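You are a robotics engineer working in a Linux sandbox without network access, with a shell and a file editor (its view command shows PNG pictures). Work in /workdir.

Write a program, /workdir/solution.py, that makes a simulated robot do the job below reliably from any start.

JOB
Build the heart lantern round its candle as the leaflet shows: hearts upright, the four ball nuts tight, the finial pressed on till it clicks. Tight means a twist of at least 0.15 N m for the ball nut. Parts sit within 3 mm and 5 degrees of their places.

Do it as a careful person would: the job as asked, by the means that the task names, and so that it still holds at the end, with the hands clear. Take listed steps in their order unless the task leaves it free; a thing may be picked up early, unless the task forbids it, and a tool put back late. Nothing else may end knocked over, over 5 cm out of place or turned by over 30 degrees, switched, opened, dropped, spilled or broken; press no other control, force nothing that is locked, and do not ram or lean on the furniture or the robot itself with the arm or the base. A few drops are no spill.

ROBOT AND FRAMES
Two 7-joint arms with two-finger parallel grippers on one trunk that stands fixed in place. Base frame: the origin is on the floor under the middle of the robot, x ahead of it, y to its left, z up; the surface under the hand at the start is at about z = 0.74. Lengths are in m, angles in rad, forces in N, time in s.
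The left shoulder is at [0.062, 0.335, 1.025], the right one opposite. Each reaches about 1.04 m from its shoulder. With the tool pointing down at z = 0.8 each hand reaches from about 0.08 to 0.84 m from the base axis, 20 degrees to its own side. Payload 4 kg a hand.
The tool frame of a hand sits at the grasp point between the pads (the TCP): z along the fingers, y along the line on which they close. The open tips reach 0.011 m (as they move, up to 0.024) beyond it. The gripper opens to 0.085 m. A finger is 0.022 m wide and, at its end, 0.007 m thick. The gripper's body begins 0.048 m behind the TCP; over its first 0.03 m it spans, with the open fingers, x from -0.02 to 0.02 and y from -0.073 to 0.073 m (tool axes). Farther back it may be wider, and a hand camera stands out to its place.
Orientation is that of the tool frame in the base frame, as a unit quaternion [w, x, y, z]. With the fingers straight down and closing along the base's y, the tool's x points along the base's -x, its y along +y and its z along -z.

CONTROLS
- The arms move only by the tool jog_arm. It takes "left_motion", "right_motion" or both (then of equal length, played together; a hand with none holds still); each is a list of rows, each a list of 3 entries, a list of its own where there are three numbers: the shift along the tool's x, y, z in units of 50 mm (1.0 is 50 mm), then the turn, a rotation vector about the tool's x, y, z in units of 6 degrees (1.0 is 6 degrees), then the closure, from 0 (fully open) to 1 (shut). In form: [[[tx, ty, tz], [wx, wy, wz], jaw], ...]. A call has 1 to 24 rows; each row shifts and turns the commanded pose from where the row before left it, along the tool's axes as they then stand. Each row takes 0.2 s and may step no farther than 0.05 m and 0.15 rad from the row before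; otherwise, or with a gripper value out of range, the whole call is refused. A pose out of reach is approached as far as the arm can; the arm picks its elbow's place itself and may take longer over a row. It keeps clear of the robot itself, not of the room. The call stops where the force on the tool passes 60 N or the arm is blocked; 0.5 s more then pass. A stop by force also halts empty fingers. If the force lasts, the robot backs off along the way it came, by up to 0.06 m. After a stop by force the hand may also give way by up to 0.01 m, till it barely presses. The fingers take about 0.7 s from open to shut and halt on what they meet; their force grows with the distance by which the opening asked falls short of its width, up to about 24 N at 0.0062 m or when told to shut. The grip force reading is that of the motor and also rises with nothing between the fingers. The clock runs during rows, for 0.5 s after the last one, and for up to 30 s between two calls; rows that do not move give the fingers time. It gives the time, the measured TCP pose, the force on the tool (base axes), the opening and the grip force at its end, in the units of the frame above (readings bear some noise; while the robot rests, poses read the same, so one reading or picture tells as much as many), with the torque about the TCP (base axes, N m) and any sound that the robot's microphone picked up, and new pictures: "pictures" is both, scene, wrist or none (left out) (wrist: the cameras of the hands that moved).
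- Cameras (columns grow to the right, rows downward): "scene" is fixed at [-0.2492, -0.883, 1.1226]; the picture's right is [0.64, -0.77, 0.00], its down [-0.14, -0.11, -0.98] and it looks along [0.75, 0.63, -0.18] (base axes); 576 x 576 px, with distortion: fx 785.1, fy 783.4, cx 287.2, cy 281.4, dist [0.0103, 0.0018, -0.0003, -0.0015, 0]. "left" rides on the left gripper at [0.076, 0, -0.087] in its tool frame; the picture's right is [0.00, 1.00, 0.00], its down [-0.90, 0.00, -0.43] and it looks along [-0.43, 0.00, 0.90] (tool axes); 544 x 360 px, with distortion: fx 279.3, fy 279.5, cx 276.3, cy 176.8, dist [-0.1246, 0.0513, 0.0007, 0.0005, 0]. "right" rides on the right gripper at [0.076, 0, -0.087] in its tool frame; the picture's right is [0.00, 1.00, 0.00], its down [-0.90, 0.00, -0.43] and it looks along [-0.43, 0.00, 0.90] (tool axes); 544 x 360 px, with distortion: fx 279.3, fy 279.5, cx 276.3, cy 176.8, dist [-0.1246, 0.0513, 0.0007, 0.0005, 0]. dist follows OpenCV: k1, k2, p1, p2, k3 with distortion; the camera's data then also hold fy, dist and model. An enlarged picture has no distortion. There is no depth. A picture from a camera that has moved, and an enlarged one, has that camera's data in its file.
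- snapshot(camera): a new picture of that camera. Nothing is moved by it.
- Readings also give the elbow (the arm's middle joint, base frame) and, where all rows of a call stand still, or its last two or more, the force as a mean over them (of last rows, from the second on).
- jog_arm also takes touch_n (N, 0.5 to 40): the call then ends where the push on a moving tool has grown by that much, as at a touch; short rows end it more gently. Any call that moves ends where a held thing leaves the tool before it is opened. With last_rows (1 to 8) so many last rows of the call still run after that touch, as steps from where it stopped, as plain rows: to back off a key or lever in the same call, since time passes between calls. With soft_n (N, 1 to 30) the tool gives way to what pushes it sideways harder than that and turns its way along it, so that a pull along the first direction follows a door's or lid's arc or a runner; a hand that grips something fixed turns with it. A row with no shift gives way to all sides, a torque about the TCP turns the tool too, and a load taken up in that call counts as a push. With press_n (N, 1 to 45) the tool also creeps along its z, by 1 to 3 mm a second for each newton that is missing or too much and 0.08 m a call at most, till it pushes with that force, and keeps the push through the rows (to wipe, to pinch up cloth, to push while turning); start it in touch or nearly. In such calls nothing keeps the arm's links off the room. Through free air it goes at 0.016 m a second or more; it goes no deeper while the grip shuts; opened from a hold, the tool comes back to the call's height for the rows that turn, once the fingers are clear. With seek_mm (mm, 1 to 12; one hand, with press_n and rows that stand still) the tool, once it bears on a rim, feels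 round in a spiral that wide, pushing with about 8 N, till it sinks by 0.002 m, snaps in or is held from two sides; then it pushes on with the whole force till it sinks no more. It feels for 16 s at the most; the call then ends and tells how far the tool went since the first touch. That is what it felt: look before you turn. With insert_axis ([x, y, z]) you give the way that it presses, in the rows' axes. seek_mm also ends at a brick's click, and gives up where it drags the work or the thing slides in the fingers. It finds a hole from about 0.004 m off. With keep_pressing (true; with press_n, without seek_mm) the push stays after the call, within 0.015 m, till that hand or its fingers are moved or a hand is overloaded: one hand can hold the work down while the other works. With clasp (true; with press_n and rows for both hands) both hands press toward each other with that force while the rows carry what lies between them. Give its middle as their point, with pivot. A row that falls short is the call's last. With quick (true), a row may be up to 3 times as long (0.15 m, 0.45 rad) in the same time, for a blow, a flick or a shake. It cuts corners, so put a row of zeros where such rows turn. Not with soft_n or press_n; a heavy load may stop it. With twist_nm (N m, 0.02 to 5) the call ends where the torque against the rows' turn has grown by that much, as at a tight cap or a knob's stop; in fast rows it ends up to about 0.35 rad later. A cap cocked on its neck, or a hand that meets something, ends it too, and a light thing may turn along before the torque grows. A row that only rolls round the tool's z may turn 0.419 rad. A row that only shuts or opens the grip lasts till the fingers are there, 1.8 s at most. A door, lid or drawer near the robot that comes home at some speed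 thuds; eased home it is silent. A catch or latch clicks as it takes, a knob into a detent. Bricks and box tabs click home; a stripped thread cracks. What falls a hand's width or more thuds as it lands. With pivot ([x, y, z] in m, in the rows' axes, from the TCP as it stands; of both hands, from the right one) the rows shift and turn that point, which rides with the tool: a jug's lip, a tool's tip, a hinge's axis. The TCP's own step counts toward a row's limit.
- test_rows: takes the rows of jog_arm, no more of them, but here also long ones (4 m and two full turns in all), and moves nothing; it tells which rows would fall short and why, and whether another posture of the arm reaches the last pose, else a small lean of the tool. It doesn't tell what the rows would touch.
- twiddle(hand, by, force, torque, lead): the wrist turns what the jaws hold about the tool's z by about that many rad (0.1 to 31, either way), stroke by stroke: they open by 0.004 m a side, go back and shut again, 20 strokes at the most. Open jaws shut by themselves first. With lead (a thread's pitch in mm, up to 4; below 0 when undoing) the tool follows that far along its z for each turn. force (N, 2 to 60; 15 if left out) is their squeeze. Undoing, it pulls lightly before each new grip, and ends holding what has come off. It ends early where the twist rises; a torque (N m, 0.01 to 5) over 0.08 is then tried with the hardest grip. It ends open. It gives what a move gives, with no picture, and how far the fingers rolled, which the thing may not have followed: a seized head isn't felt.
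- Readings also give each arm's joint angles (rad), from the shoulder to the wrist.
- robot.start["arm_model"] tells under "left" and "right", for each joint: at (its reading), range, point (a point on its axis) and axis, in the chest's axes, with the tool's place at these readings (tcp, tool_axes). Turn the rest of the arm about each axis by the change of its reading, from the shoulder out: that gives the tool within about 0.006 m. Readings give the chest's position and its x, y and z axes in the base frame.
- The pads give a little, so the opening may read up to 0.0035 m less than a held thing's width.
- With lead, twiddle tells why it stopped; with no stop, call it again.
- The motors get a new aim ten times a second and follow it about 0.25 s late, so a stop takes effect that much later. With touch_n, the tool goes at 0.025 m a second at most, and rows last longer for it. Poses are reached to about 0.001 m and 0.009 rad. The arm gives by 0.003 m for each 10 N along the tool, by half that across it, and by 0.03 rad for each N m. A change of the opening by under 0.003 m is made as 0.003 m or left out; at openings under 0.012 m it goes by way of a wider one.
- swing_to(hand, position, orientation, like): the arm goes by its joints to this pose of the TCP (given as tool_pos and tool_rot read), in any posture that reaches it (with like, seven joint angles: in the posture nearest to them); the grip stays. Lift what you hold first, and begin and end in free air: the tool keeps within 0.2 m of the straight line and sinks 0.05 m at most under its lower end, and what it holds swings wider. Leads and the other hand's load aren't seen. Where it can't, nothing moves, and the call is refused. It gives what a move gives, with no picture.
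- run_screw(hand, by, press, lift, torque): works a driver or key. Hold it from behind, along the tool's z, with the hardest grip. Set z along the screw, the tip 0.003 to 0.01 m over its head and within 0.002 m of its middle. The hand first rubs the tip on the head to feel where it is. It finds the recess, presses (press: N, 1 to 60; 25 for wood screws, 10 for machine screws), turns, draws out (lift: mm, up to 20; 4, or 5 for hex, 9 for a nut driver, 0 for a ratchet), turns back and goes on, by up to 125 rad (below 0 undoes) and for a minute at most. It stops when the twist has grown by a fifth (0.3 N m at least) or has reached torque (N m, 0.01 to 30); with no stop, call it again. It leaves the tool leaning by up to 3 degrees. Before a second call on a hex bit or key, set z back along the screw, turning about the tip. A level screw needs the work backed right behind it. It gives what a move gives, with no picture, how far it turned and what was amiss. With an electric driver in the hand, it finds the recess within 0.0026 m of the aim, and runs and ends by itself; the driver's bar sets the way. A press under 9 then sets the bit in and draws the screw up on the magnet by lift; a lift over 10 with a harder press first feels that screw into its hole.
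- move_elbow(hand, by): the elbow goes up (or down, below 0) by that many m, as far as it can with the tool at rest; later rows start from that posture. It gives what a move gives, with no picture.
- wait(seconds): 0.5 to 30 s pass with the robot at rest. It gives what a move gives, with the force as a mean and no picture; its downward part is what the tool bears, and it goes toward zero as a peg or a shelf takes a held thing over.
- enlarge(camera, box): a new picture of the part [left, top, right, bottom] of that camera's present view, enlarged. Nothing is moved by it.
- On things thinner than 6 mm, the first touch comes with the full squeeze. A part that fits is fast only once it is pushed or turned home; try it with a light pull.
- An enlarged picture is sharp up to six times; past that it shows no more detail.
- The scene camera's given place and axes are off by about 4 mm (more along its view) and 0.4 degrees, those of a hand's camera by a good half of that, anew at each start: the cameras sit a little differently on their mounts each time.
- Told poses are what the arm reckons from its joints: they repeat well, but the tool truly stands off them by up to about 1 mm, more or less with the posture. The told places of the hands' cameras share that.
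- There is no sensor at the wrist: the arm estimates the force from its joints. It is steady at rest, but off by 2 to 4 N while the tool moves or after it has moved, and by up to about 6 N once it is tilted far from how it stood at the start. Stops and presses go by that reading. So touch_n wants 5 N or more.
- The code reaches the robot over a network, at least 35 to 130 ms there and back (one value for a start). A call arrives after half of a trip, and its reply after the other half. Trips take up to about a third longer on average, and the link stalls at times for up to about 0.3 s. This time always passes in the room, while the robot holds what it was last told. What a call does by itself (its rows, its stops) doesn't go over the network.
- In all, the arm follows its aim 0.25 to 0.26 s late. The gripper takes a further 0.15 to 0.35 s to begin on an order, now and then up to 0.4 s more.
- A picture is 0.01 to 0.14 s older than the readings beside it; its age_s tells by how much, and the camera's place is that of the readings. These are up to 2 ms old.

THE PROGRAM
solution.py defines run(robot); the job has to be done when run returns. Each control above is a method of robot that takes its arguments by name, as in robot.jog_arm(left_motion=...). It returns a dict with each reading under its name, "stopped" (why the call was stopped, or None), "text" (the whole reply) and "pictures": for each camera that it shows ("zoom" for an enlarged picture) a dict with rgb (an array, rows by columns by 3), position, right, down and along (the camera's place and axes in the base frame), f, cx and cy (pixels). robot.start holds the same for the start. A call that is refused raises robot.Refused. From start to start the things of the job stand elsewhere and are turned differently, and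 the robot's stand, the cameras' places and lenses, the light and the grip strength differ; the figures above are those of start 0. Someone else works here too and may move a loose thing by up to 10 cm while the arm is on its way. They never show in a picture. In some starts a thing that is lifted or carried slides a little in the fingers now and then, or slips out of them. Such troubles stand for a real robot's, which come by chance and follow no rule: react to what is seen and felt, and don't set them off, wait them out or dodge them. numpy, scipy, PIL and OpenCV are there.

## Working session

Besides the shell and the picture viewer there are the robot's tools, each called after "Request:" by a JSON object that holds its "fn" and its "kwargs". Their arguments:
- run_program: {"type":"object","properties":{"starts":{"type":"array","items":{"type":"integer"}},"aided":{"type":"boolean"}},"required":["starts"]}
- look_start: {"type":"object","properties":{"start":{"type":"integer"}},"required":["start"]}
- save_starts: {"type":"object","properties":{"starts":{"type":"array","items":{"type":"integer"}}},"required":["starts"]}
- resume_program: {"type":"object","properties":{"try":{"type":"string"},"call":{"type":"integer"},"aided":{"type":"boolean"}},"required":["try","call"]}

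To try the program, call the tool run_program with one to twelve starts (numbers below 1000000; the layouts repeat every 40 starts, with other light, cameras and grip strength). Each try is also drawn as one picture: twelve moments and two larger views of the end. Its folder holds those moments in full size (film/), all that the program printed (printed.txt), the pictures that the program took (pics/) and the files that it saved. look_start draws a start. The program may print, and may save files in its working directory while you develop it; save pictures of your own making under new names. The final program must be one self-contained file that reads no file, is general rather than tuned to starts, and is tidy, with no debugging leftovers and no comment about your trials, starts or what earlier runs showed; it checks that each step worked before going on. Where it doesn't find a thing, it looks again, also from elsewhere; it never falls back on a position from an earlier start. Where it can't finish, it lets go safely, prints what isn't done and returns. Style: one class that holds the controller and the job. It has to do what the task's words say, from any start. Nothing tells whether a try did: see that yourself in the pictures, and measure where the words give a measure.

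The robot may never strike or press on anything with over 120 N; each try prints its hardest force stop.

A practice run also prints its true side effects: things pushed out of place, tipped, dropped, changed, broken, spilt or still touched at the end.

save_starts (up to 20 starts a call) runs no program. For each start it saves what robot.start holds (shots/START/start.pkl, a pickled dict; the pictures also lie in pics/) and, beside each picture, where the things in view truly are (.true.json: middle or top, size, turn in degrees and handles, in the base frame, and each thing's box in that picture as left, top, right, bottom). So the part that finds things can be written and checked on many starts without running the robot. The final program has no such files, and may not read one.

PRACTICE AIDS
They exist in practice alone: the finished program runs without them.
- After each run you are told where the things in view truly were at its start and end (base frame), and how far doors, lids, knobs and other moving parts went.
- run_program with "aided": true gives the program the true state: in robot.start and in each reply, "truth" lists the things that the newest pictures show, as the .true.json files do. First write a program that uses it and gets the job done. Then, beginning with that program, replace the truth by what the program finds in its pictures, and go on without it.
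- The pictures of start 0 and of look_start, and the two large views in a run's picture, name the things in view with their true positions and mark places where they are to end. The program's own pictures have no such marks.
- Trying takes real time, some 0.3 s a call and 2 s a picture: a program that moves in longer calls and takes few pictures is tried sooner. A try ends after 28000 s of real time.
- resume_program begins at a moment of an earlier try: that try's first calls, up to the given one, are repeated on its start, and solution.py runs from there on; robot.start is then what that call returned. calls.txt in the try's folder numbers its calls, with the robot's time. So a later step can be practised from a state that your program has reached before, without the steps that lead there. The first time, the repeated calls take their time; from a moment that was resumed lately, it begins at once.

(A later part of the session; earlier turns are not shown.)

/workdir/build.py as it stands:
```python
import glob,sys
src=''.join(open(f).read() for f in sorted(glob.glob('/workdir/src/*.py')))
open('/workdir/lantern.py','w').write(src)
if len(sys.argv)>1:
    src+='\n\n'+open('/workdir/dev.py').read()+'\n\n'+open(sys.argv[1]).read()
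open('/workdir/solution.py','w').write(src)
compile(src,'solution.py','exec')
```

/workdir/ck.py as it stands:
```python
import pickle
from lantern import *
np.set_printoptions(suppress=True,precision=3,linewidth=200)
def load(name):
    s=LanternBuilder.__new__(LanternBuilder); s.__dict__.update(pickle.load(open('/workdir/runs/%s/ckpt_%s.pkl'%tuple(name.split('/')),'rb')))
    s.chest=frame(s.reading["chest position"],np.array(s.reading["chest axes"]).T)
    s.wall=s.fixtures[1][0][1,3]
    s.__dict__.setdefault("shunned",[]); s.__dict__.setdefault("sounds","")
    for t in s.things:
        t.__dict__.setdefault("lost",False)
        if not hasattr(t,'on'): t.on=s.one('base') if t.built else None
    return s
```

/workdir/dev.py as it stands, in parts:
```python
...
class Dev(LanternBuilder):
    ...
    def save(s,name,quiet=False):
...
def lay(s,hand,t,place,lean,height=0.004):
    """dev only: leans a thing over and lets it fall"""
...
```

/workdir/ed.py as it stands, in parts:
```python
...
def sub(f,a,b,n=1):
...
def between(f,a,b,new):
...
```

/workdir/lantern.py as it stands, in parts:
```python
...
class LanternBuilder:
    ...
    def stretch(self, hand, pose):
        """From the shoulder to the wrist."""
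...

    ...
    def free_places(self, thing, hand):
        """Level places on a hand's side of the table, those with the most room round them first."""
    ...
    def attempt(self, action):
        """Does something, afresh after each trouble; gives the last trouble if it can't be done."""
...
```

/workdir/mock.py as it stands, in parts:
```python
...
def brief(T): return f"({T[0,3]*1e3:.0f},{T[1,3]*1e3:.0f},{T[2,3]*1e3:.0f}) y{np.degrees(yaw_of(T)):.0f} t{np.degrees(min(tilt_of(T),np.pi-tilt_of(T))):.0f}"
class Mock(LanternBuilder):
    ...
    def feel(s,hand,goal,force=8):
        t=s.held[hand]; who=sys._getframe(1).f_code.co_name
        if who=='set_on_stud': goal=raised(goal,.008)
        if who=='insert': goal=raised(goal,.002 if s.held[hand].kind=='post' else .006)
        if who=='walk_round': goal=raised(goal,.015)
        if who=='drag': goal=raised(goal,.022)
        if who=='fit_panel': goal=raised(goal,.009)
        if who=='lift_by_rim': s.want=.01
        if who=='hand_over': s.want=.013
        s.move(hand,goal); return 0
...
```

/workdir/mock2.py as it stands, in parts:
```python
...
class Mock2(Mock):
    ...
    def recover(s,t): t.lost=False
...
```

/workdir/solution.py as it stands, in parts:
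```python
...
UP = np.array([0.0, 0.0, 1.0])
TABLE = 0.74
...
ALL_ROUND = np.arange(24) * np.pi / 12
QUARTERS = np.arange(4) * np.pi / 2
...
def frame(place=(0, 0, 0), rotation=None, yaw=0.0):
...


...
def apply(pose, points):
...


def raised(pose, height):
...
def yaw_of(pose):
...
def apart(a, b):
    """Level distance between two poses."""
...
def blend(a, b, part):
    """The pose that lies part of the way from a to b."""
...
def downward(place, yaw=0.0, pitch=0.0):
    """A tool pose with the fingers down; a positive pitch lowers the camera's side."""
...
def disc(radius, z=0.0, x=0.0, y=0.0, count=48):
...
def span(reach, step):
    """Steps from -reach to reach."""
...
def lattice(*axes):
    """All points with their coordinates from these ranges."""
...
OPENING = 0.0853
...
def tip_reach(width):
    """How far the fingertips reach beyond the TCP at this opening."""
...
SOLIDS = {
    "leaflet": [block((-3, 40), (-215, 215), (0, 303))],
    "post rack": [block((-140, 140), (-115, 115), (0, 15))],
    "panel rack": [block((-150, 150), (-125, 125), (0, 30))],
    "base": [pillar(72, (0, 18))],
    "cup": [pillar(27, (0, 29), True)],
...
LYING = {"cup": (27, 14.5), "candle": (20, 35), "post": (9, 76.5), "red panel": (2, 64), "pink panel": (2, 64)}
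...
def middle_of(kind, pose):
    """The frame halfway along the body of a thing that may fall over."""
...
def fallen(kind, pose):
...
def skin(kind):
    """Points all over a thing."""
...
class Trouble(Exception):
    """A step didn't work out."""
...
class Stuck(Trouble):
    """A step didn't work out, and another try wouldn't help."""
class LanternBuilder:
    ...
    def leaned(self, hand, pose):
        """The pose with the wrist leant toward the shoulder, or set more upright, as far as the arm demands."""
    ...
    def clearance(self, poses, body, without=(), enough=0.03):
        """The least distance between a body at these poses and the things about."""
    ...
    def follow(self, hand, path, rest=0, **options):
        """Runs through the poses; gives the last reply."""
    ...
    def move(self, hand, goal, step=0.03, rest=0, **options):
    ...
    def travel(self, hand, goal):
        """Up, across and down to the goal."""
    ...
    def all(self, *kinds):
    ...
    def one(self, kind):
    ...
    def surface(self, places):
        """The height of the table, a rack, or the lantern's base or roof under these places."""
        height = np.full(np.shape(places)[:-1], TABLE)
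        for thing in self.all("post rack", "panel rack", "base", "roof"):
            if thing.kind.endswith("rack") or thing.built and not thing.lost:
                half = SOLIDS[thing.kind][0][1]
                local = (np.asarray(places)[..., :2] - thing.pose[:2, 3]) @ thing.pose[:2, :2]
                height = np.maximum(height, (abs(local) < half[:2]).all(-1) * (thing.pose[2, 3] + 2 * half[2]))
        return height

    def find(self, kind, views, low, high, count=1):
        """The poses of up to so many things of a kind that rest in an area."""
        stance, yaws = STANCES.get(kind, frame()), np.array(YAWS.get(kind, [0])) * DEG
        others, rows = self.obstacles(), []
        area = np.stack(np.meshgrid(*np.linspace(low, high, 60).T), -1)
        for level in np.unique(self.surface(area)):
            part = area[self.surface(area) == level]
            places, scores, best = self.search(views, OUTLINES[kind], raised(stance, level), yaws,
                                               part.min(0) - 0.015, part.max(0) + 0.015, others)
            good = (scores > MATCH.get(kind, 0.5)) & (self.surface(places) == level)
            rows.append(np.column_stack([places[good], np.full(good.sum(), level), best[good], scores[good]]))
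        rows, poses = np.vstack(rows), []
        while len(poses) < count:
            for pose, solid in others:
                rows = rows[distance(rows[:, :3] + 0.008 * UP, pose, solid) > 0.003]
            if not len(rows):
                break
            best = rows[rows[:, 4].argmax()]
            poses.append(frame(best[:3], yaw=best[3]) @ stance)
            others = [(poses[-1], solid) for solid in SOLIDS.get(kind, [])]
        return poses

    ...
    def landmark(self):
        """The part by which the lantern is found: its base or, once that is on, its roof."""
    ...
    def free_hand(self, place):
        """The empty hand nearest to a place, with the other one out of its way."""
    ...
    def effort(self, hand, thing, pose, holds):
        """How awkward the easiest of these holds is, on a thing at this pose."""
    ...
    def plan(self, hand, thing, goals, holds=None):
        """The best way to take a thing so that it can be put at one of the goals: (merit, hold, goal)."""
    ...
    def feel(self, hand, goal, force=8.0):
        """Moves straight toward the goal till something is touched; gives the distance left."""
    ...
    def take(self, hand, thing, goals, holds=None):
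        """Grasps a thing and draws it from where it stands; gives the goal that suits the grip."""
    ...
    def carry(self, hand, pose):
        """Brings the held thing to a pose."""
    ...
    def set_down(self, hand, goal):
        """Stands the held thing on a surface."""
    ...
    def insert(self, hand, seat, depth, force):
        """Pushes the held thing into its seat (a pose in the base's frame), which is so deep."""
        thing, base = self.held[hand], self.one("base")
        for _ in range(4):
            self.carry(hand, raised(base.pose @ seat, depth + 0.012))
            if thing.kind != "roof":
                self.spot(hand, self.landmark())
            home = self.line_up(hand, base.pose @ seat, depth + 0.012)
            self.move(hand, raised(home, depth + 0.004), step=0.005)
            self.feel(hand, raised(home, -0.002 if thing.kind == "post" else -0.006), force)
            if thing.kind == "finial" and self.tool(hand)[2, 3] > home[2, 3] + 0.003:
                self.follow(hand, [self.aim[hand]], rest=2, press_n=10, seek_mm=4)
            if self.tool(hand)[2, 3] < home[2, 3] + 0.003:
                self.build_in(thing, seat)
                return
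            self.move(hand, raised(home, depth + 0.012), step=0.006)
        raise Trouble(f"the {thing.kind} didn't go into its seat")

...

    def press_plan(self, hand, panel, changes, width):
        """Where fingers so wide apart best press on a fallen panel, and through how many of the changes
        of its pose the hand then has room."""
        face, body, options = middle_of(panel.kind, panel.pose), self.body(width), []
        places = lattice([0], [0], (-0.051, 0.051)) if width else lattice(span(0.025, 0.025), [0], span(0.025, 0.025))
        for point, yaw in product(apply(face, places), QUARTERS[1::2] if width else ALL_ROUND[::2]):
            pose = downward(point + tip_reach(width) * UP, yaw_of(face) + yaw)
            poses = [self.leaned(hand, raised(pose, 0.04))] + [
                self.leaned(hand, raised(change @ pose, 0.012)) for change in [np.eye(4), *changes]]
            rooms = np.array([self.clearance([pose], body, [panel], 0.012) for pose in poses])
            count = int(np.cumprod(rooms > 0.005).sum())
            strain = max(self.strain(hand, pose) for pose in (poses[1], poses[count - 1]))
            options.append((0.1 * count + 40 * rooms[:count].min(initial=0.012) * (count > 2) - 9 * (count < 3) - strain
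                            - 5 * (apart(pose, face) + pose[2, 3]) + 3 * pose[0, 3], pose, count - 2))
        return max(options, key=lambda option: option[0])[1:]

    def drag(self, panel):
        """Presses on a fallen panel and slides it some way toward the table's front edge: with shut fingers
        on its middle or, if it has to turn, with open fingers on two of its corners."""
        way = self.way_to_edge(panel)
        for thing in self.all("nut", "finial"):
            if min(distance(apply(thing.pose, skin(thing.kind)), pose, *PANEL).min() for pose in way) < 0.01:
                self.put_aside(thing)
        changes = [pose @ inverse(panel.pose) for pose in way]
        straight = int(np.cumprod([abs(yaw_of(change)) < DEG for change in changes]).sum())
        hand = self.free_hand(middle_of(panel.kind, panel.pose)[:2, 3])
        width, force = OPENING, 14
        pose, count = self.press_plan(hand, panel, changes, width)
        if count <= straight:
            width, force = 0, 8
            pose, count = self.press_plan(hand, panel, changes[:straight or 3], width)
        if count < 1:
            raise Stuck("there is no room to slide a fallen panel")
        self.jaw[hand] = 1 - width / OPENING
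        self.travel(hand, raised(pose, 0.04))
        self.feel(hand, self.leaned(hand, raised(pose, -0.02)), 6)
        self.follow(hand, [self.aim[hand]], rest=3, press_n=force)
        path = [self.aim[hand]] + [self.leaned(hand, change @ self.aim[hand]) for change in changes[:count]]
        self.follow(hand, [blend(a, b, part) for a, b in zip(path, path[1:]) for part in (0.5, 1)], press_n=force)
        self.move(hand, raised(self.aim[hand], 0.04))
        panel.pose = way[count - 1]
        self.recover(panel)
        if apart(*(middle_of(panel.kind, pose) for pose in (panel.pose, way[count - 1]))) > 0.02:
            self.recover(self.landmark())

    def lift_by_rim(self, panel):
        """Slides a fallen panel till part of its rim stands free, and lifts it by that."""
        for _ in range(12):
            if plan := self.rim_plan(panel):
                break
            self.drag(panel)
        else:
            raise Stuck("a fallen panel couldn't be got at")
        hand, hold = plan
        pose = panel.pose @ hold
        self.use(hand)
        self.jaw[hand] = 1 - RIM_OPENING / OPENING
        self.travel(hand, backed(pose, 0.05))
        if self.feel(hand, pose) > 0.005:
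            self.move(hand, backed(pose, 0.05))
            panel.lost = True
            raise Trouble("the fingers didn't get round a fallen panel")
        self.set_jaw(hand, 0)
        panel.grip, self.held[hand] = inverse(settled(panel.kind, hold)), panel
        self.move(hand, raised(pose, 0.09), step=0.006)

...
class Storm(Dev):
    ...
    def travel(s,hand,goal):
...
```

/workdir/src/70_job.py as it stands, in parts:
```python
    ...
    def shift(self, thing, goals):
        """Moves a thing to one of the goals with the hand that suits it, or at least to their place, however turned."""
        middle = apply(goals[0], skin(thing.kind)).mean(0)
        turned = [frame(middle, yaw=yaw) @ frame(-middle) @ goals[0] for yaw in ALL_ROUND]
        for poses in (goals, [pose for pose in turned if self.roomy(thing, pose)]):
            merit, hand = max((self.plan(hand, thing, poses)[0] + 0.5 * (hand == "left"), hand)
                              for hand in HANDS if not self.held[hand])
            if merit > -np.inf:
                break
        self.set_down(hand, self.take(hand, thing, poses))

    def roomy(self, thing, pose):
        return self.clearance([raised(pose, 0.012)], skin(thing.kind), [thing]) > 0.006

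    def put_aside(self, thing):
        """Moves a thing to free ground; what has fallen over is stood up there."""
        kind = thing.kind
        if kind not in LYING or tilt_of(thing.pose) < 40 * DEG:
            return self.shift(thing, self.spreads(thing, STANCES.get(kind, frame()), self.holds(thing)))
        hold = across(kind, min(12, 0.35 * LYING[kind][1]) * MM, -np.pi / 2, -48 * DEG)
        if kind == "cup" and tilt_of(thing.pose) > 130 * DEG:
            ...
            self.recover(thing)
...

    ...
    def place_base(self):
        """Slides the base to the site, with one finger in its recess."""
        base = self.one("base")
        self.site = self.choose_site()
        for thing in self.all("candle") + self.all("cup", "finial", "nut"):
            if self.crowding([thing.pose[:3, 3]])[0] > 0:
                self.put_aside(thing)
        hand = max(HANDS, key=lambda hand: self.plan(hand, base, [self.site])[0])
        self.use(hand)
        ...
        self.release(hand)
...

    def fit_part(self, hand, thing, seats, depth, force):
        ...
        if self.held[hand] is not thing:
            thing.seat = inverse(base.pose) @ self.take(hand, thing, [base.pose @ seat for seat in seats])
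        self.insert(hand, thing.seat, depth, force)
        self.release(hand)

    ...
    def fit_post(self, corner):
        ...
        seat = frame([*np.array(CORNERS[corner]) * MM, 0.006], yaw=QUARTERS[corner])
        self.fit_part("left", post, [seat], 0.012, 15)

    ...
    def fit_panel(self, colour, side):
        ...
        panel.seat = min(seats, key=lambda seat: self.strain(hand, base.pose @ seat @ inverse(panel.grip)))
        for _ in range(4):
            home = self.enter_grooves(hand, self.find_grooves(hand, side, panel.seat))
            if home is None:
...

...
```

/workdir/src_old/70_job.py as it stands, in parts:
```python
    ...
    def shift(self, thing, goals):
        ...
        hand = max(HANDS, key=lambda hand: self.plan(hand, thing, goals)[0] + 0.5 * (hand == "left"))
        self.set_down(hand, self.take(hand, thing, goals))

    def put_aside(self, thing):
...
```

```bash
cd /workdir && grep -h "'touch_n': 15" runs/038_*/log.txt runs/041_*/log.txt | awk '{print $4}' | tr -d '()' | awk -F, '{print int($3)}' | sort | uniq -c; grep -n -B3 -A25 "post dropped" runs/052_start310/log.txt | cut -c1-200 | tail -70
```

```text
      5 884
     45 885
     35 886
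      6 887
      2 888
      1 889
      1 896
      1 897
237-  #222 t378 l  (728.0,220.6,1029.0) y-92.9 t4.8 F [0.5, -0.6, -2.7] Mz -0.13 w18.0 q-0.2,1.4    
238-  #223 t379 l  (692.2,152.4,1029.8) y-92.2 t1.7 F [0.7, 0.9, -0.7] Mz -0.14 w18.0 q-0.2,1.3    
239-  #224 t381 l  (619.1,12.6,1029.9) y-90.6 t0.3 F [0.3, 0.9, -2.5] Mz -0.09 w32.1 q-0.2,1.0    {'heard': 'thud'}
240:  TROUBLE #225 post dropped on purpose at (618.8,13.4,890.0) y89.3 t0.1 | fit_part>insert>carry>settle>travel
241-== CKPT trouble3 call 226 t 380.6 real 580
242-  #227 t382 l  (619.7,12.2,1109.8) y-91.0 t7.9 F [0.1, 0.2, -1.8] Mz -0.11 w32.1 q-0.2,1.0    
243-  #228 t386 l  (570.0,-107.2,1109.8) y0.2 t25.3 F [0.6, -0.2, -2.0] Mz -0.24 w32.1 q0.2,-0.8    
244-  #230 t387 l  (569.8,-107.0,1109.6) y0.1 t25.3 F [0.5, 0.0, -2.1] Mz -0.24 w32.1 q0.2,-0.8    
245-  #231 t389 l  (468.7,13.4,1110.1) y-0.2 t25.4 F [-0.4, 0.7, 0.0] Mz -0.21 w32.1 q0.2,-0.9    
246-  #233 t391 l  (569.6,132.9,1110.2) y-0.2 t25.4 F [0.2, 0.9, -2.0] Mz -0.22 w32.1 q0.3,-0.5    
247-  #234 t392 l  (569.5,132.7,1110.3) y-0.2 t25.4 F [0.1, 0.8, -1.8] Mz -0.23 w32.1 q0.3,-0.5    
248-  locate post 0.35 (609.8,13.4,740.0) y70.0 t0.0
249-  locate post 0.85 (660.8,89.9,749.0) y-20.0 t90.0
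250-  locate post 0.75 (606.8,-50.4,784.8) y160.0 t76.0
251-  locate post 0.75 (657.8,87.6,747.8) y-20.0 t76.0
252-  locate post 0.63 (603.8,-29.0,832.9) y156.0 t55.0
253-  locate post 0.64 (657.8,88.0,745.2) y-24.0 t55.0
254-  locate post 0.62 (606.8,-41.4,741.2) y176.0 t30.0
255-  locate post 0.47 (609.8,-35.0,738.0) y176.0 t11.0
256-  #236 t414 l  (641.2,2.7,1109.9) y-75.3 t11.9 F [1.0, 0.1, -2.4] Mz -0.21 w32.1 q-0.0,0.8    
257-  #237 t416 l  (641.2,2.6,950.1) y-74.5 t0.0 F [1.0, -0.8, -1.5] Mz -0.05 w32.1 q-0.0,0.8    
258-  #239 t417 l  (641.6,2.4,949.6) y-74.5 t0.0 F [0.6, -0.5, -1.7] Mz -0.06 w32.1 q-0.0,0.8    
259-  #240 t420 l  (656.1,21.8,948.9) y0.0 t0.1 F [-0.7, 0.7, -1.8] Mz -0.04 w32.1 q0.2,-0.4    
260-  #242 t422 l  (655.6,21.7,949.7) y0.0 t0.1 F [-0.6, 0.6, -1.8] Mz -0.07 w32.1 q0.2,-0.4    
261-  #243 t425 l  (641.0,40.6,950.4) y74.3 t0.3 F [-1.3, 0.0, -0.1] Mz -0.18 w32.1 q0.4,-1.6    
262-  fit29 sight #244 (656.9,90.3,748.9) y-19.0 t89.8 d [-3.9  0.4 -0.1] q0.87
263-  fit30 sight #244 (656.9,90.2,748.9) y-19.0 t89.8 d [-3.9  0.4 -0.1] q0.87
264-  fit31 sight #244 (656.9,90.2,748.9) y-19.0 t89.8 d [-3.9  0.4 -0.1] q0.87
265-  fit32 sight #244 (607.3,-54.2,748.8) y161.0 t90.0 d [-1.2 -0.3 -0.2] q0.80
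--
339-  #307 t560 l  (536.9,269.8,1031.3) y-59.3 t0.4 F [-0.9, -0.7, -1.3] Mz -0.19 w18.0 q0.1,1.0    
340-  #308 t563 l  (563.3,83.9,1030.5) y25.9 t0.2 F [0.5, 0.3, -2.7] Mz -0.07 w18.0 q0.4,-0.7    
341-  #309 t565 l  (572.2,21.8,1030.3) y54.4 t0.3 F [-0.9, 0.6, -2.6] Mz -0.22 w32.1 q0.5,-1.3    {'heard': 'thud'}
342:  TROUBLE #310 post dropped on purpose at (572.1,21.8,891.6) y54.4 t0.2 | fit_part>insert>carry>settle>travel
343-== CKPT trouble4 call 311 t 565.2 real 934
344-  #312 t567 l  (572.3,22.3,1110.0) y54.4 t0.1 F [-1.6, 0.4, -1.6] Mz -0.09 w32.1 q0.5,-1.4    
345-  #313 t570 l  (522.6,-98.7,1109.3) y-0.2 t25.4 F [0.0, 0.3, -0.2] Mz -0.24 w32.1 q0.5,-0.8    
346-  #315 t571 l  (522.6,-98.2,1109.6) y-0.1 t25.4 F [0.0, 0.3, -0.3] Mz -0.24 w32.1 q0.5,-0.8    
347-  #316 t573 l  (422.2,21.8,1109.9) y0.0 t25.5 F [-0.6, -0.3, -0.9] Mz -0.08 w32.1 q0.5,-0.9    
348-  #318 t574 l  (422.5,21.6,1109.5) y-0.0 t25.5 F [-0.7, -0.3, -1.2] Mz -0.1 w32.1 q0.5,-0.9    
349-  #319 t576 l  (522.6,142.1,1109.7) y-0.0 t25.5 F [0.1, -0.8, -1.8] Mz -0.08 w32.1 q0.6,-0.5    
350-  locate post 0.35 (470.1,-74.2,740.0) y80.0 t0.0
351-  locate post 0.86 (623.1,50.3,749.0) y0.0 t90.0
352-  locate post 0.77 (602.1,45.1,784.8) y8.0 t76.0
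353-  locate post 0.75 (608.1,57.1,747.8) y0.0 t76.0
354-  locate post 0.74 (599.1,33.5,835.9) y8.0 t55.0
355-  locate post 0.70 (617.1,-89.5,745.2) y-172.0 t55.0
356-  locate post 0.60 (608.1,-68.9,741.2) y-176.0 t30.0
357-  locate post 0.46 (608.1,3.4,738.0) y-8.0 t11.0
358-  #321 t595 l  (449.2,385.3,1109.8) y0.1 t0.2 F [0.5, 0.6, -2.6] Mz -0.02 w32.1 q0.8,0.3    
359-  #322 t597 l  (449.9,385.1,1080.3) y0.1 t0.1 F [-0.3, 1.1, -1.9] Mz -0.09 w32.1 q0.8,0.3    
360-  #323 t600 r  (628.7,-41.6,1080.0) y-74.3 t3.1 F [1.9, -0.5, 0.4] Mz -0.04 w85.2 q0.1,-1.7    
361-  #324 t602 r  (629.6,-41.9,950.1) y-74.5 t0.1 F [1.5, 0.7, 1.6] Mz 0.02 w85.2 q0.1,-1.7    
362-  #326 t605 r  (642.5,-22.0,950.2) y-0.1 t0.2 F [0.9, -2.0, 0.9] Mz -0.15 w85.2 q-0.1,-0.5    
363-  #327 t606 r  (642.6,-22.0,950.6) y-0.2 t0.1 F [0.8, -2.1, 0.5] Mz -0.14 w85.2 q-0.1,-0.5    
364-  #329 t609 r  (627.8,-2.5,949.7) y74.6 t0.2 F [2.8, -0.6, 0.7] Mz 0.03 w85.2 q-0.4,0.7    
365-  #330 t610 r  (627.8,-2.6,949.9) y74.5 t0.2 F [2.8, -0.5, 0.7] Mz 0.02 w85.2 q-0.4,0.7    
366-  fit39 sight #331 (622.0,51.4,748.6) y-0.5 t89.9 d [-1.1  1.  -0.4] q0.82
367-  fit40 sight #331 (621.6,51.2,748.5) y-0.5 t89.8 d [-1.5  0.9 -0.5] q0.81
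```

```bash
cd /workdir && grep -n "CKPT\|TROUBLE\|RECOVERED" runs/052_start303/log.txt | tail -14 | cut -c1-200; grep -n "CKPT\|TROUBLE\|RECOVERED" runs/052_start310/log.txt | tail -18 | cut -c1-200;  grep -n "CKPT\|TROUBLE\|RECOVERED" runs/052_start300/log.txt | tail -8 | cut -c1-200; cat t55.py; cat ed.py
```

```text
657:  RECOVERED finial #539-559 (539.1,26.6,1013.2) y76.6 t8.4 -> (643.6,165.5,747.0) y37.4 t87.7
660:  TROUBLE #561 there is no room or reach to take the finial | hand_over>stage>shift>take>grasp
661:== CKPT trouble7 call 562 t 1025.0 real 1739
662:  TROUBLE #562 there is no room or reach to take the finial | hand_over>stage>shift>take>grasp
663:== CKPT trouble8 call 563 t 1025.0 real 1744
664:  TROUBLE #563 there is no room or reach to take the finial | hand_over>stage>shift>take>grasp
665:== CKPT trouble9 call 564 t 1025.0 real 1749
666:  TROUBLE #564 there is no room or reach to take the finial | hand_over>stage>shift>take>grasp
667:== CKPT trouble10 call 565 t 1025.0 real 1755
668:  TROUBLE #565 there is no room or reach to take the finial | hand_over>stage>shift>take>grasp
669:== CKPT trouble11 call 566 t 1025.0 real 1760
670:  TROUBLE #566 there is no room or reach to take the finial | hand_over>stage>shift>take>grasp
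671:== CKPT trouble call 569 t 1025.0 real 1765
676:== CKPT end call 573 t 1039.0 real 1770
268:  RECOVERED post #226-244 (618.8,13.4,966.5) y89.3 t0.1 -> (632.0,17.9,748.7) y-19.0 t89.8
330:  RECOVERED post #275-299 (537.0,270.0,831.5) y-150.0 t0.0 -> (537.9,269.9,831.5) y-60.6 t0.0
342:  TROUBLE #310 post dropped on purpose at (572.1,21.8,891.6) y54.4 t0.2 | fit_part>insert>carry>settle>travel
343:== CKPT trouble4 call 311 t 565.2 real 934
372:  RECOVERED post #311-331 (571.9,21.8,968.1) y54.4 t0.2 -> (621.7,-25.1,749.0) y-0.5 t89.8
373:  TROUBLE #331 there is no room or reach to take the post | turn_over>stage>shift>take>grasp
374:== CKPT trouble5 call 332 t 610.5 real 1026
375:  TROUBLE #332 there is no room or reach to take the post | turn_over>stage>shift>take>grasp
376:== CKPT trouble6 call 333 t 610.5 real 1037
377:  TROUBLE #333 there is no room or reach to take the post | turn_over>stage>shift>take>grasp
378:== CKPT trouble7 call 334 t 610.5 real 1048
379:  TROUBLE #334 there is no room or reach to take the post | turn_over>stage>shift>take>grasp
380:== CKPT trouble8 call 335 t 610.5 real 1058
381:  TROUBLE #335 there is no room or reach to take the post | turn_over>stage>shift>take>grasp
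382:== CKPT trouble9 call 336 t 610.5 real 1066
383:  TROUBLE #336 there is no room or reach to take the post | turn_over>stage>shift>take>grasp
384:== CKPT trouble call 339 t 610.5 real 1075
389:== CKPT end call 343 t 638.0 real 1085
339:== CKPT trouble2 call 288 t 491.7 real 828
355:  RECOVERED roof #288-307 (559.5,-141.3,955.0) y-3.3 t0.1 -> (579.3,-236.2,770.0) y-7.3 t0.0
378:== CKPT the_roof call 325 t 544.0 real 916
392:  TROUBLE #338 finial dropped on purpose at (549.2,-126.4,975.2) y8.3 t66.2 | fit_finial>hand_over>carry>settle>travel
393:== CKPT trouble3 call 339 t 567.3 real 951
475:  TROUBLE #453 the finial wasn't found again | regroup>regroup>_recover>recover>hunt
476:== CKPT trouble call 456 t 694.9 real 1136
481:== CKPT end call 460 t 700.6 real 1143
"""where has a nut / the finial no hold?"""
import time,sys
from mock import *
kind=sys.argv[1]; N=int(sys.argv[2])
m=Mock.__new__(Mock); m.__dict__.update(pickle.load(open('late28.pkl','rb')))
t=m.all(kind)[0]; t.built=None; t.on=None
rng=np.random.default_rng(0); im=np.full((1300,620,3),255,np.uint8)
px=lambda p:(int((p[0]-.35)*1000),int((.68-p[1])*1000))
for o in m.things:
    if o is not t: cv2.polylines(im,[cv2.convexHull(np.int32([px(p) for p in apply(o.pose,skin(o.kind))]))],True,(0,0,0))
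cv2.line(im,px((.35,m.wall)),px((1,m.wall)),(0,0,0))
bad=n=0; t0=time.time()
while n<N:
    p=rng.uniform([m.front+.01,-.3,0],[.88,m.wall-.012,0]); p[2]=m.surface(p)
    t.pose=frame(p,yaw=rng.uniform(0,7))@STANCES[kind]
    if m.clearance([raised(t.pose,.001)],skin(kind),[t])<0 or p[2]>.8 or any(m.surface(q)!=p[2] for q in apply(t.pose,skin(kind))): continue
    n+=1; holds=m.holds(t)
    ok=False
    for h in holds:
        P=t.pose@h
        if any(m.reaches(x,P) and m.reaches(x,m.lifted(t,P)) for x in HANDS) and m.cramp(t,t.pose,h)<np.inf: ok=True; break
    bad+=not ok; cv2.circle(im,px(p),4,(0,200,0) if ok else (0,0,255),-1)
print(kind,bad/n,time.time()-t0); cv2.imwrite(f'v/{kind}.png',im[:1020])
import re
def sub(f,a,b,n=1):
    s=open(f).read(); assert s.count(a)>=1,(f,a)
    if n==1: assert s.count(a)==1,(f,a,s.count(a))
    open(f,'w').write(s.replace(a,b))
def between(f,a,b,new):
    s=open(f).read(); i=s.index(a); j=s.index(b,i) if b else len(s); open(f,'w').write(s[:i]+new+s[j:])
P="/workdir/src/75_panel.py"
H,K,M,V,F,G,J,T,R=['/workdir/src/%s.py'%n for n in '10_head 20_kit 30_motion 40_vision 50_find 60_handle 70_job 80_top 90_run'.split()]
```

```bash
cd /workdir && rm -rf src_052 && cp -r src src_052 && cat > e53.py <<'EOF'
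from ed import *
between(F,'''        """The height of the table, a rack, or the lantern's base or roof under these places."""''','''    def find(self''','''        """The height of the table, a rack, or the lantern's base or roof under these places."""
        height = np.full(np.shape(places)[:-1], TABLE)
        for thing in self.all("post rack", "panel rack", "base", "roof"):
            if thing.kind.endswith("rack") or thing.built and not thing.lost:
                local = (np.asarray(places)[..., :2] - thing.pose[:2, 3]) @ thing.pose[:2, :2]
                for middle, half, _ in SOLIDS[thing.kind]:
                    top = thing.pose[2, 3] + middle[2] + half[2]
                    height = np.maximum(height, (abs(local) < half[:2]).all(-1) * top)
        return height

''')
sub(G,'''        for _ in range(4):
            self.carry(hand, raised(base.pose @ seat, depth + 0.012))''','''        for harder in (0, 1, 3, 6):
            self.carry(hand, raised(base.pose @ seat, depth + 0.025))''')
sub(G,'base.pose @ seat, depth + 0.012)\n','base.pose @ seat, depth + 0.025)\n')
sub(G,'else -0.006), force)','else -0.006), force + harder)')
sub(G,'self.move(hand, raised(home, depth + 0.012), step=0.006)','self.move(hand, raised(home, depth + 0.025), step=0.006)')
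sub(J,'[seat], 0.012, 15)','[seat], 0.012, 8)')
sub(J,'''            if merit > -np.inf:
                break
        self.set_down(hand, self.take(hand, thing, poses))
''','''            if merit > -np.inf:
                return self.set_down(hand, self.take(hand, thing, poses))
        self.nudge(thing)
        raise Trouble(f"there is no room or reach to take the {thing.kind}")
''')
between(P,'    def press_plan(','    def drag(','')
sub(J,'''    def put_aside(self, thing):''','''    def press_plan(self, hand, thing, points, changes, width):
        """At which of the points fingers so wide apart best press on a thing: their pose, and the changes
        of the thing's pose through which the hand then has room."""
        body, options = self.body(width), []
        for point, yaw in product(points, QUARTERS[1::2] if width else ALL_ROUND[::2]):
            pose = downward(point + tip_reach(width) * UP, yaw_of(thing.pose) + yaw)
            poses = [self.leaned(hand, raised(pose, 0.04))] + [
                self.leaned(hand, raised(change @ pose, 0.012)) for change in [np.eye(4), *changes]]
            rooms = np.array([self.clearance([pose], body, [thing], 0.012) for pose in poses])
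            count = int(np.cumprod(rooms > 0.005).sum())
            strain = max(self.strain(hand, pose) for pose in (poses[1], poses[count - 1]))
            merit = (0.1 * count + 40 * rooms[:count].min(initial=0.012) * (count > 2) - 9 * (count < 3) - strain
                     - 5 * (apart(pose, frame(points.mean(0))) + pose[2, 3]) + 3 * pose[0, 3])
            options.append((merit, pose, changes[:max(count - 2, 0)]))
        return max(options, key=lambda option: option[0])[1:]

    def slide(self, hand, thing, pose, changes, width, force):
        """Presses on a thing with the fingertips and takes it along through the changes of its pose."""
        if not changes:
            raise Stuck(f"there is no room to slide the {thing.kind}")
        self.jaw[hand] = 1 - width / OPENING
        self.travel(hand, raised(pose, 0.04))
        self.feel(hand, self.leaned(hand, raised(pose, -0.02)), 6)
        self.follow(hand, [self.aim[hand]], rest=3, press_n=force)
        path = [self.aim[hand]] + [self.leaned(hand, change @ self.aim[hand]) for change in changes]
        self.follow(hand, [blend(a, b, part) for a, b in zip(path, path[1:]) for part in (0.5, 1)], press_n=force)
        self.move(hand, raised(self.aim[hand], 0.04))
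        thing.pose, thing.lost = changes[-1] @ thing.pose, True

    def nudge(self, thing):
        """Slides a thing that the fingers can't get round to where they can."""
        cloud, holds = apply(thing.pose, skin(thing.kind)), self.holds(thing)
        top = np.r_[cloud.mean(0)[:2], cloud[:, 2].max()]
        hand, best = self.free_hand(top), (np.inf, [])
        for way in np.vstack([disc(25, count=12), disc(50, count=12)]):
            changes = [frame(part * way) for part in np.linspace(0.2, 1, 5)]
            if (top + way)[0] > self.front + 0.04 and all(self.roomy(thing, one @ thing.pose) for one in changes[2:]):
                cost = min(self.effort(hand, thing, changes[-1] @ thing.pose, holds), 3) + 6 * way[0] * (top[0] - 0.55)
                best = min(best, (cost, changes), key=lambda option: option[0])
        self.slide(hand, thing, *self.press_plan(hand, thing, top[None], best[1], 0), 0, 7)

    def put_aside(self, thing):''')
between(P,'''        hand = self.free_hand(middle_of(panel.kind, panel.pose)[:2, 3])''','''    def lift_by_rim''','''        face = middle_of(panel.kind, panel.pose)
        ends, midst = lattice([0], [0], (-0.051, 0.051)), lattice(span(0.025, 0.025), [0], span(0.025, 0.025))
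        hand, width, force = self.free_hand(face[:2, 3]), OPENING, 14
        pose, feasible = self.press_plan(hand, panel, apply(face, ends), changes, width)
        if len(feasible) <= straight:
            width, force = 0, 8
            pose, feasible = self.press_plan(hand, panel, apply(face, midst), changes[:straight or 3], width)
        self.slide(hand, panel, pose, feasible, width, force)
        self.recover(panel)
        if apart(middle_of(panel.kind, panel.pose), feasible[-1] @ face) > 0.02:
            self.recover(self.landmark())

''')
sub(J,'''        base = self.one("base")
        if fallen(thing.kind, thing.pose):
            self.put_aside(thing)
''','''        base = self.one("base")
        goals = [base.pose @ seat for seat in seats]
        loose = thing.kind in LYING and not thing.on and self.held[hand] is not thing
        if fallen(thing.kind, thing.pose) or loose and self.plan(hand, thing, goals)[1] is None:
            self.put_aside(thing)
''')
sub(J,'self.take(hand, thing, [base.pose @ seat for seat in seats])\n        self.insert','self.take(hand, thing, goals)\n        self.insert')
EOF
python3 e53.py && python3 build.py && grep -n "def fit_part" -A20 src/70_job.py && awk 'length>120' solution.py && cat mock2.py | head -60
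```

```text
168:    def fit_part(self, hand, thing, seats, depth, force):
169-        """Takes a thing, standing it up first if it has fallen over, and pushes it into one of the seats."""
170-        base = self.one("base")
171-        goals = [base.pose @ seat for seat in seats]
172-        loose = thing.kind in LYING and not thing.on and self.held[hand] is not thing
173-        if fallen(thing.kind, thing.pose) or loose and self.plan(hand, thing, goals)[1] is None:
174-            self.put_aside(thing)
175-            place = thing.pose[:3, 3]
176-            self.recover(thing)
177-            if fallen(thing.kind, thing.pose):
178-                self.shunned.append(place)
179-                raise Trouble(f"the {thing.kind} fell over again")
180-        if self.held[hand] is not thing:
181-            thing.seat = inverse(base.pose) @ self.take(hand, thing, goals)
182-        self.insert(hand, thing.seat, depth, force)
183-        self.release(hand)
184-
185-    def fit_cup(self):
186-        self.fit_part("left", self.one("cup"), [frame([0, 0, 0.005], yaw=yaw) for yaw in ALL_ROUND[::2]], 0.013, 10)
187-
188-    def fit_candle(self):
"""whole job with the arm's least-motion IK; reports how near the left elbow comes to the wall"""
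import glob,os,io,contextlib
from mock import *
from ik import Arm
class Mock2(Mock):
    def __init__(s,name):
        s.arm=None; Mock.__init__(s,name); r=ck.load(name).reading; s.arm={h:Arm(r,h) for h in HANDS}; s.low=[]; s.swings=[]; s.inward=[]; s.calls=0
        for h in HANDS: s.sync(h)
    def sync(s,h):
        Mock.sync(s,h)
        if s.arm: a=s.arm[h]; s.reading[h+'_joint angles']=a.q.copy(); s.reading[h+'_elbow']=a.fk(a.q)[1][3]
    def call(s,control,**a):
        s.calls+=1
        if control=='swing_to':
            arm=s.arm['left']; q0=arm.q.copy(); arm.q=np.array(a['like']); arm.to(s.P['left']); T=arm.fk((q0+arm.q)/2)[0]; s.swings.append(gap(T,s.P['left']))
            s.sync('left'); return {'stopped':None}
        if control=='move_elbow':
            arm=s.arm[a['hand']]; went=0
            while went<.45:
                T,P,J=arm.fk(arm.q); n=np.linalg.svd(J)[2][-1]; n=n/abs(n).max()*.05; q=arm.q.copy()
                dz=arm.fk(q+n)[1][3][2]-P[3][2]
                if abs(dz)<.002: break
                arm.q=q+n*np.sign(dz); arm.to(s.P[a['hand']]); went+=.05
            s.sync(a['hand']); return {'stopped':None}
        for h in HANDS:
            P=s.P[h]
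            for t,w,j in a.get(h+'_motion',[]):
                P=P@frame(np.array(t)*.05,turn(np.array(w)*6*DEG)); e=s.arm[h].to(P)
                if h=='left': s.inward.append((e[2],s.arm[h].q[2],abs(s.arm[h].q[6]),-abs(s.arm[h].q[5]),abs(s.arm[h].q[5])))
                if h=='left': s.low.append((s.wall-e[1],s.step,brief(P),s.arm[h].q.round(1),[f.name for f in traceback.extract_stack()][-7:-2] if s.wall-e[1]<.11 else ''))
        return Mock.call(s,control,**a)
    def recover(s,t): t.lost=False
    def find_grooves(s,hand,side,seat):
        goal=s.one('base').pose@seat; s.carry(hand,goal@frame([0,0,.182])); return goal
def latest(k,name):
    for d in sorted(glob.glob('runs/03[4-8]_start*'),reverse=True):
        if int(d.split('start')[1])%40==k and os.path.exists(f'{d}/ckpt_{name}.pkl'): return d[5:]+'/'+name
if __name__=='__main__':
    first=sys.argv[1]
    for k in map(int,sys.argv[2:]):
        np.random.seed(k); name=latest(k,first)
        if not name: continue
        s=Mock2(name); s.tilts=[120,130,160,115]; out='ok'; s.done=list(ck.load(name).done)
        with contextlib.redirect_stdout(io.StringIO()):
            try:
                while s.steps(): s.advance()
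            except Trouble as e: out=f'{s.step}: {e}'
        low={}
        for m in s.low: low[m[1]]=min(low.get(m[1],m),m,key=lambda m:m[0])
        print(k,'wall %.3f'%s.wall,out,'calls',s.calls,'least %.3f'%min(m[0] for m in s.low),'swings',len(s.swings),np.max(s.swings+[(0,0)],0),'low z %.2f'%np.min(s.inward,0)[0],np.max(s.inward,0)[1:],flush=True)
        for m in low.values():
            if m[0]<.09: print('     %.3f'%m[0],*m[1:],flush=True)
```

```bash
cd /workdir && python3 - <<'EOF'
from ed import *
sub(J,'''                cost = min(self.effort(hand, thing, changes[-1] @ thing.pose, holds), 3) + 6 * way[0] * (top[0] - 0.55)
''','''                cost = (min(self.effort(hand, thing, changes[-1] @ thing.pose, holds), 3)
                        + np.linalg.norm(top + way - self.shoulder[hand]))
''')
sub('mock.py',"if who=='drag': goal","if who=='slide': goal")
EOF
python3 build.py && cat > t60.py <<'EOF'
import time
from mock import *
for name,kind in (('052_start303/trouble7','finial'),('052_start310/trouble5','post')):
    m=Mock(name); m.loud=False
    t=[t for t in m.all(kind) if not t.built and not t.on][0]; print(brief(t.pose)); t0=time.time()
    m.loud=True; m.nudge(t); m.loud=False; print(brief(t.pose),time.time()-t0); t.lost=False
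    m.put_aside(t); print(brief(t.pose),time.time()-t0)
EOF
python3 t60.py
```

```text
(644,166,747) y37 t88
   l (636,176,1080) y-53 t0 [0.3 0.7 0.  0.7 0.  1.7 0.7]
   l (636,176,820) y-53 t0 [0.3 0.9 0.  1.2 0.  1.  0.7]
   l (636,176,782) y-53 t0 [0.3 0.9 0.  1.3 0.  0.9 0.7]
   l (636,176,782) y-53 t0 [0.3 0.9 0.  1.3 0.  0.9 0.7]
   l (611,133,782) y-53 t0 [0.3 0.9 0.  1.3 0.  0.9 0.6]
   l (611,133,822) y-53 t0 [0.3 0.8 0.  1.3 0.  1.  0.6]
(619,122,747) y37 t88 0.308565616607666
(571,240,762) y75 t88 1.034839391708374
(622,51,749) y-0 t90
   r (622,-21,950) y30 t0 [ 0.5  0.9  0.   0.7 -0.   1.5  0. ]
   r (622,-21,823) y30 t0 [ 0.5  1.   0.   1.  -0.   1.2  0. ]
   r (622,-21,785) y30 t0 [ 0.5  1.   0.   1.  -0.   1.1  0. ]
   r (622,-21,785) y30 t0 [ 0.5  1.   0.   1.  -0.   1.1  0. ]
   r (622,-71,785) y30 t0 [ 0.4  1.   0.   1.1 -0.   1.   0.1]
   r (622,-71,825) y30 t0 [ 0.4  0.9  0.   1.1 -0.   1.1  0.1]
(622,1,749) y-0 t90 1.8375966548919678
   turn post 90 (622,1,749) y-0 t90 | (622,-102,768) y-90 t2 s0.02 > (637,223,777) y-90 t0 s0.03 > (637,229,782) y90 t48 s0.05 > (546,255,847) y-60 t42 s0.01
(537,270,755) y-150 t0 3.0532193183898926
```

```bash
cd /workdir && cat > x_n.py <<'EOF'
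def run(robot):
    s=Dev(robot); s.verbose=False; s.maxt=1500
    if not stretch(s,'finding the parts','the base'): return
    def go(t):
        a=t.pose; s.verbose=True; s.nudge(t); s.verbose=False; b=t.pose; s.recover(t)
        print('NUDGE',t.kind,brief(a),'want',brief(b),'got',brief(t.pose))
    for t in (s.one('finial'),s.one('nut')):
        print(s.attempt(lambda: go(t)))
    if not stretch(s,'the cup','post 1'): return
    t=s.all('post')[1]
    def drop():
        lay(s,'left',t,next(s.free_places(t,'left')),(20,0,0)); s.recover(t)
    print(s.attempt(drop)); print(s.attempt(lambda: go(t)))
    if stretch(s,'post 2','post 4'): print('DONE')
    s.attempt(s.withdraw); s.save('end')
EOF
python3 build.py x_n.py
```

```text
(no output)
```

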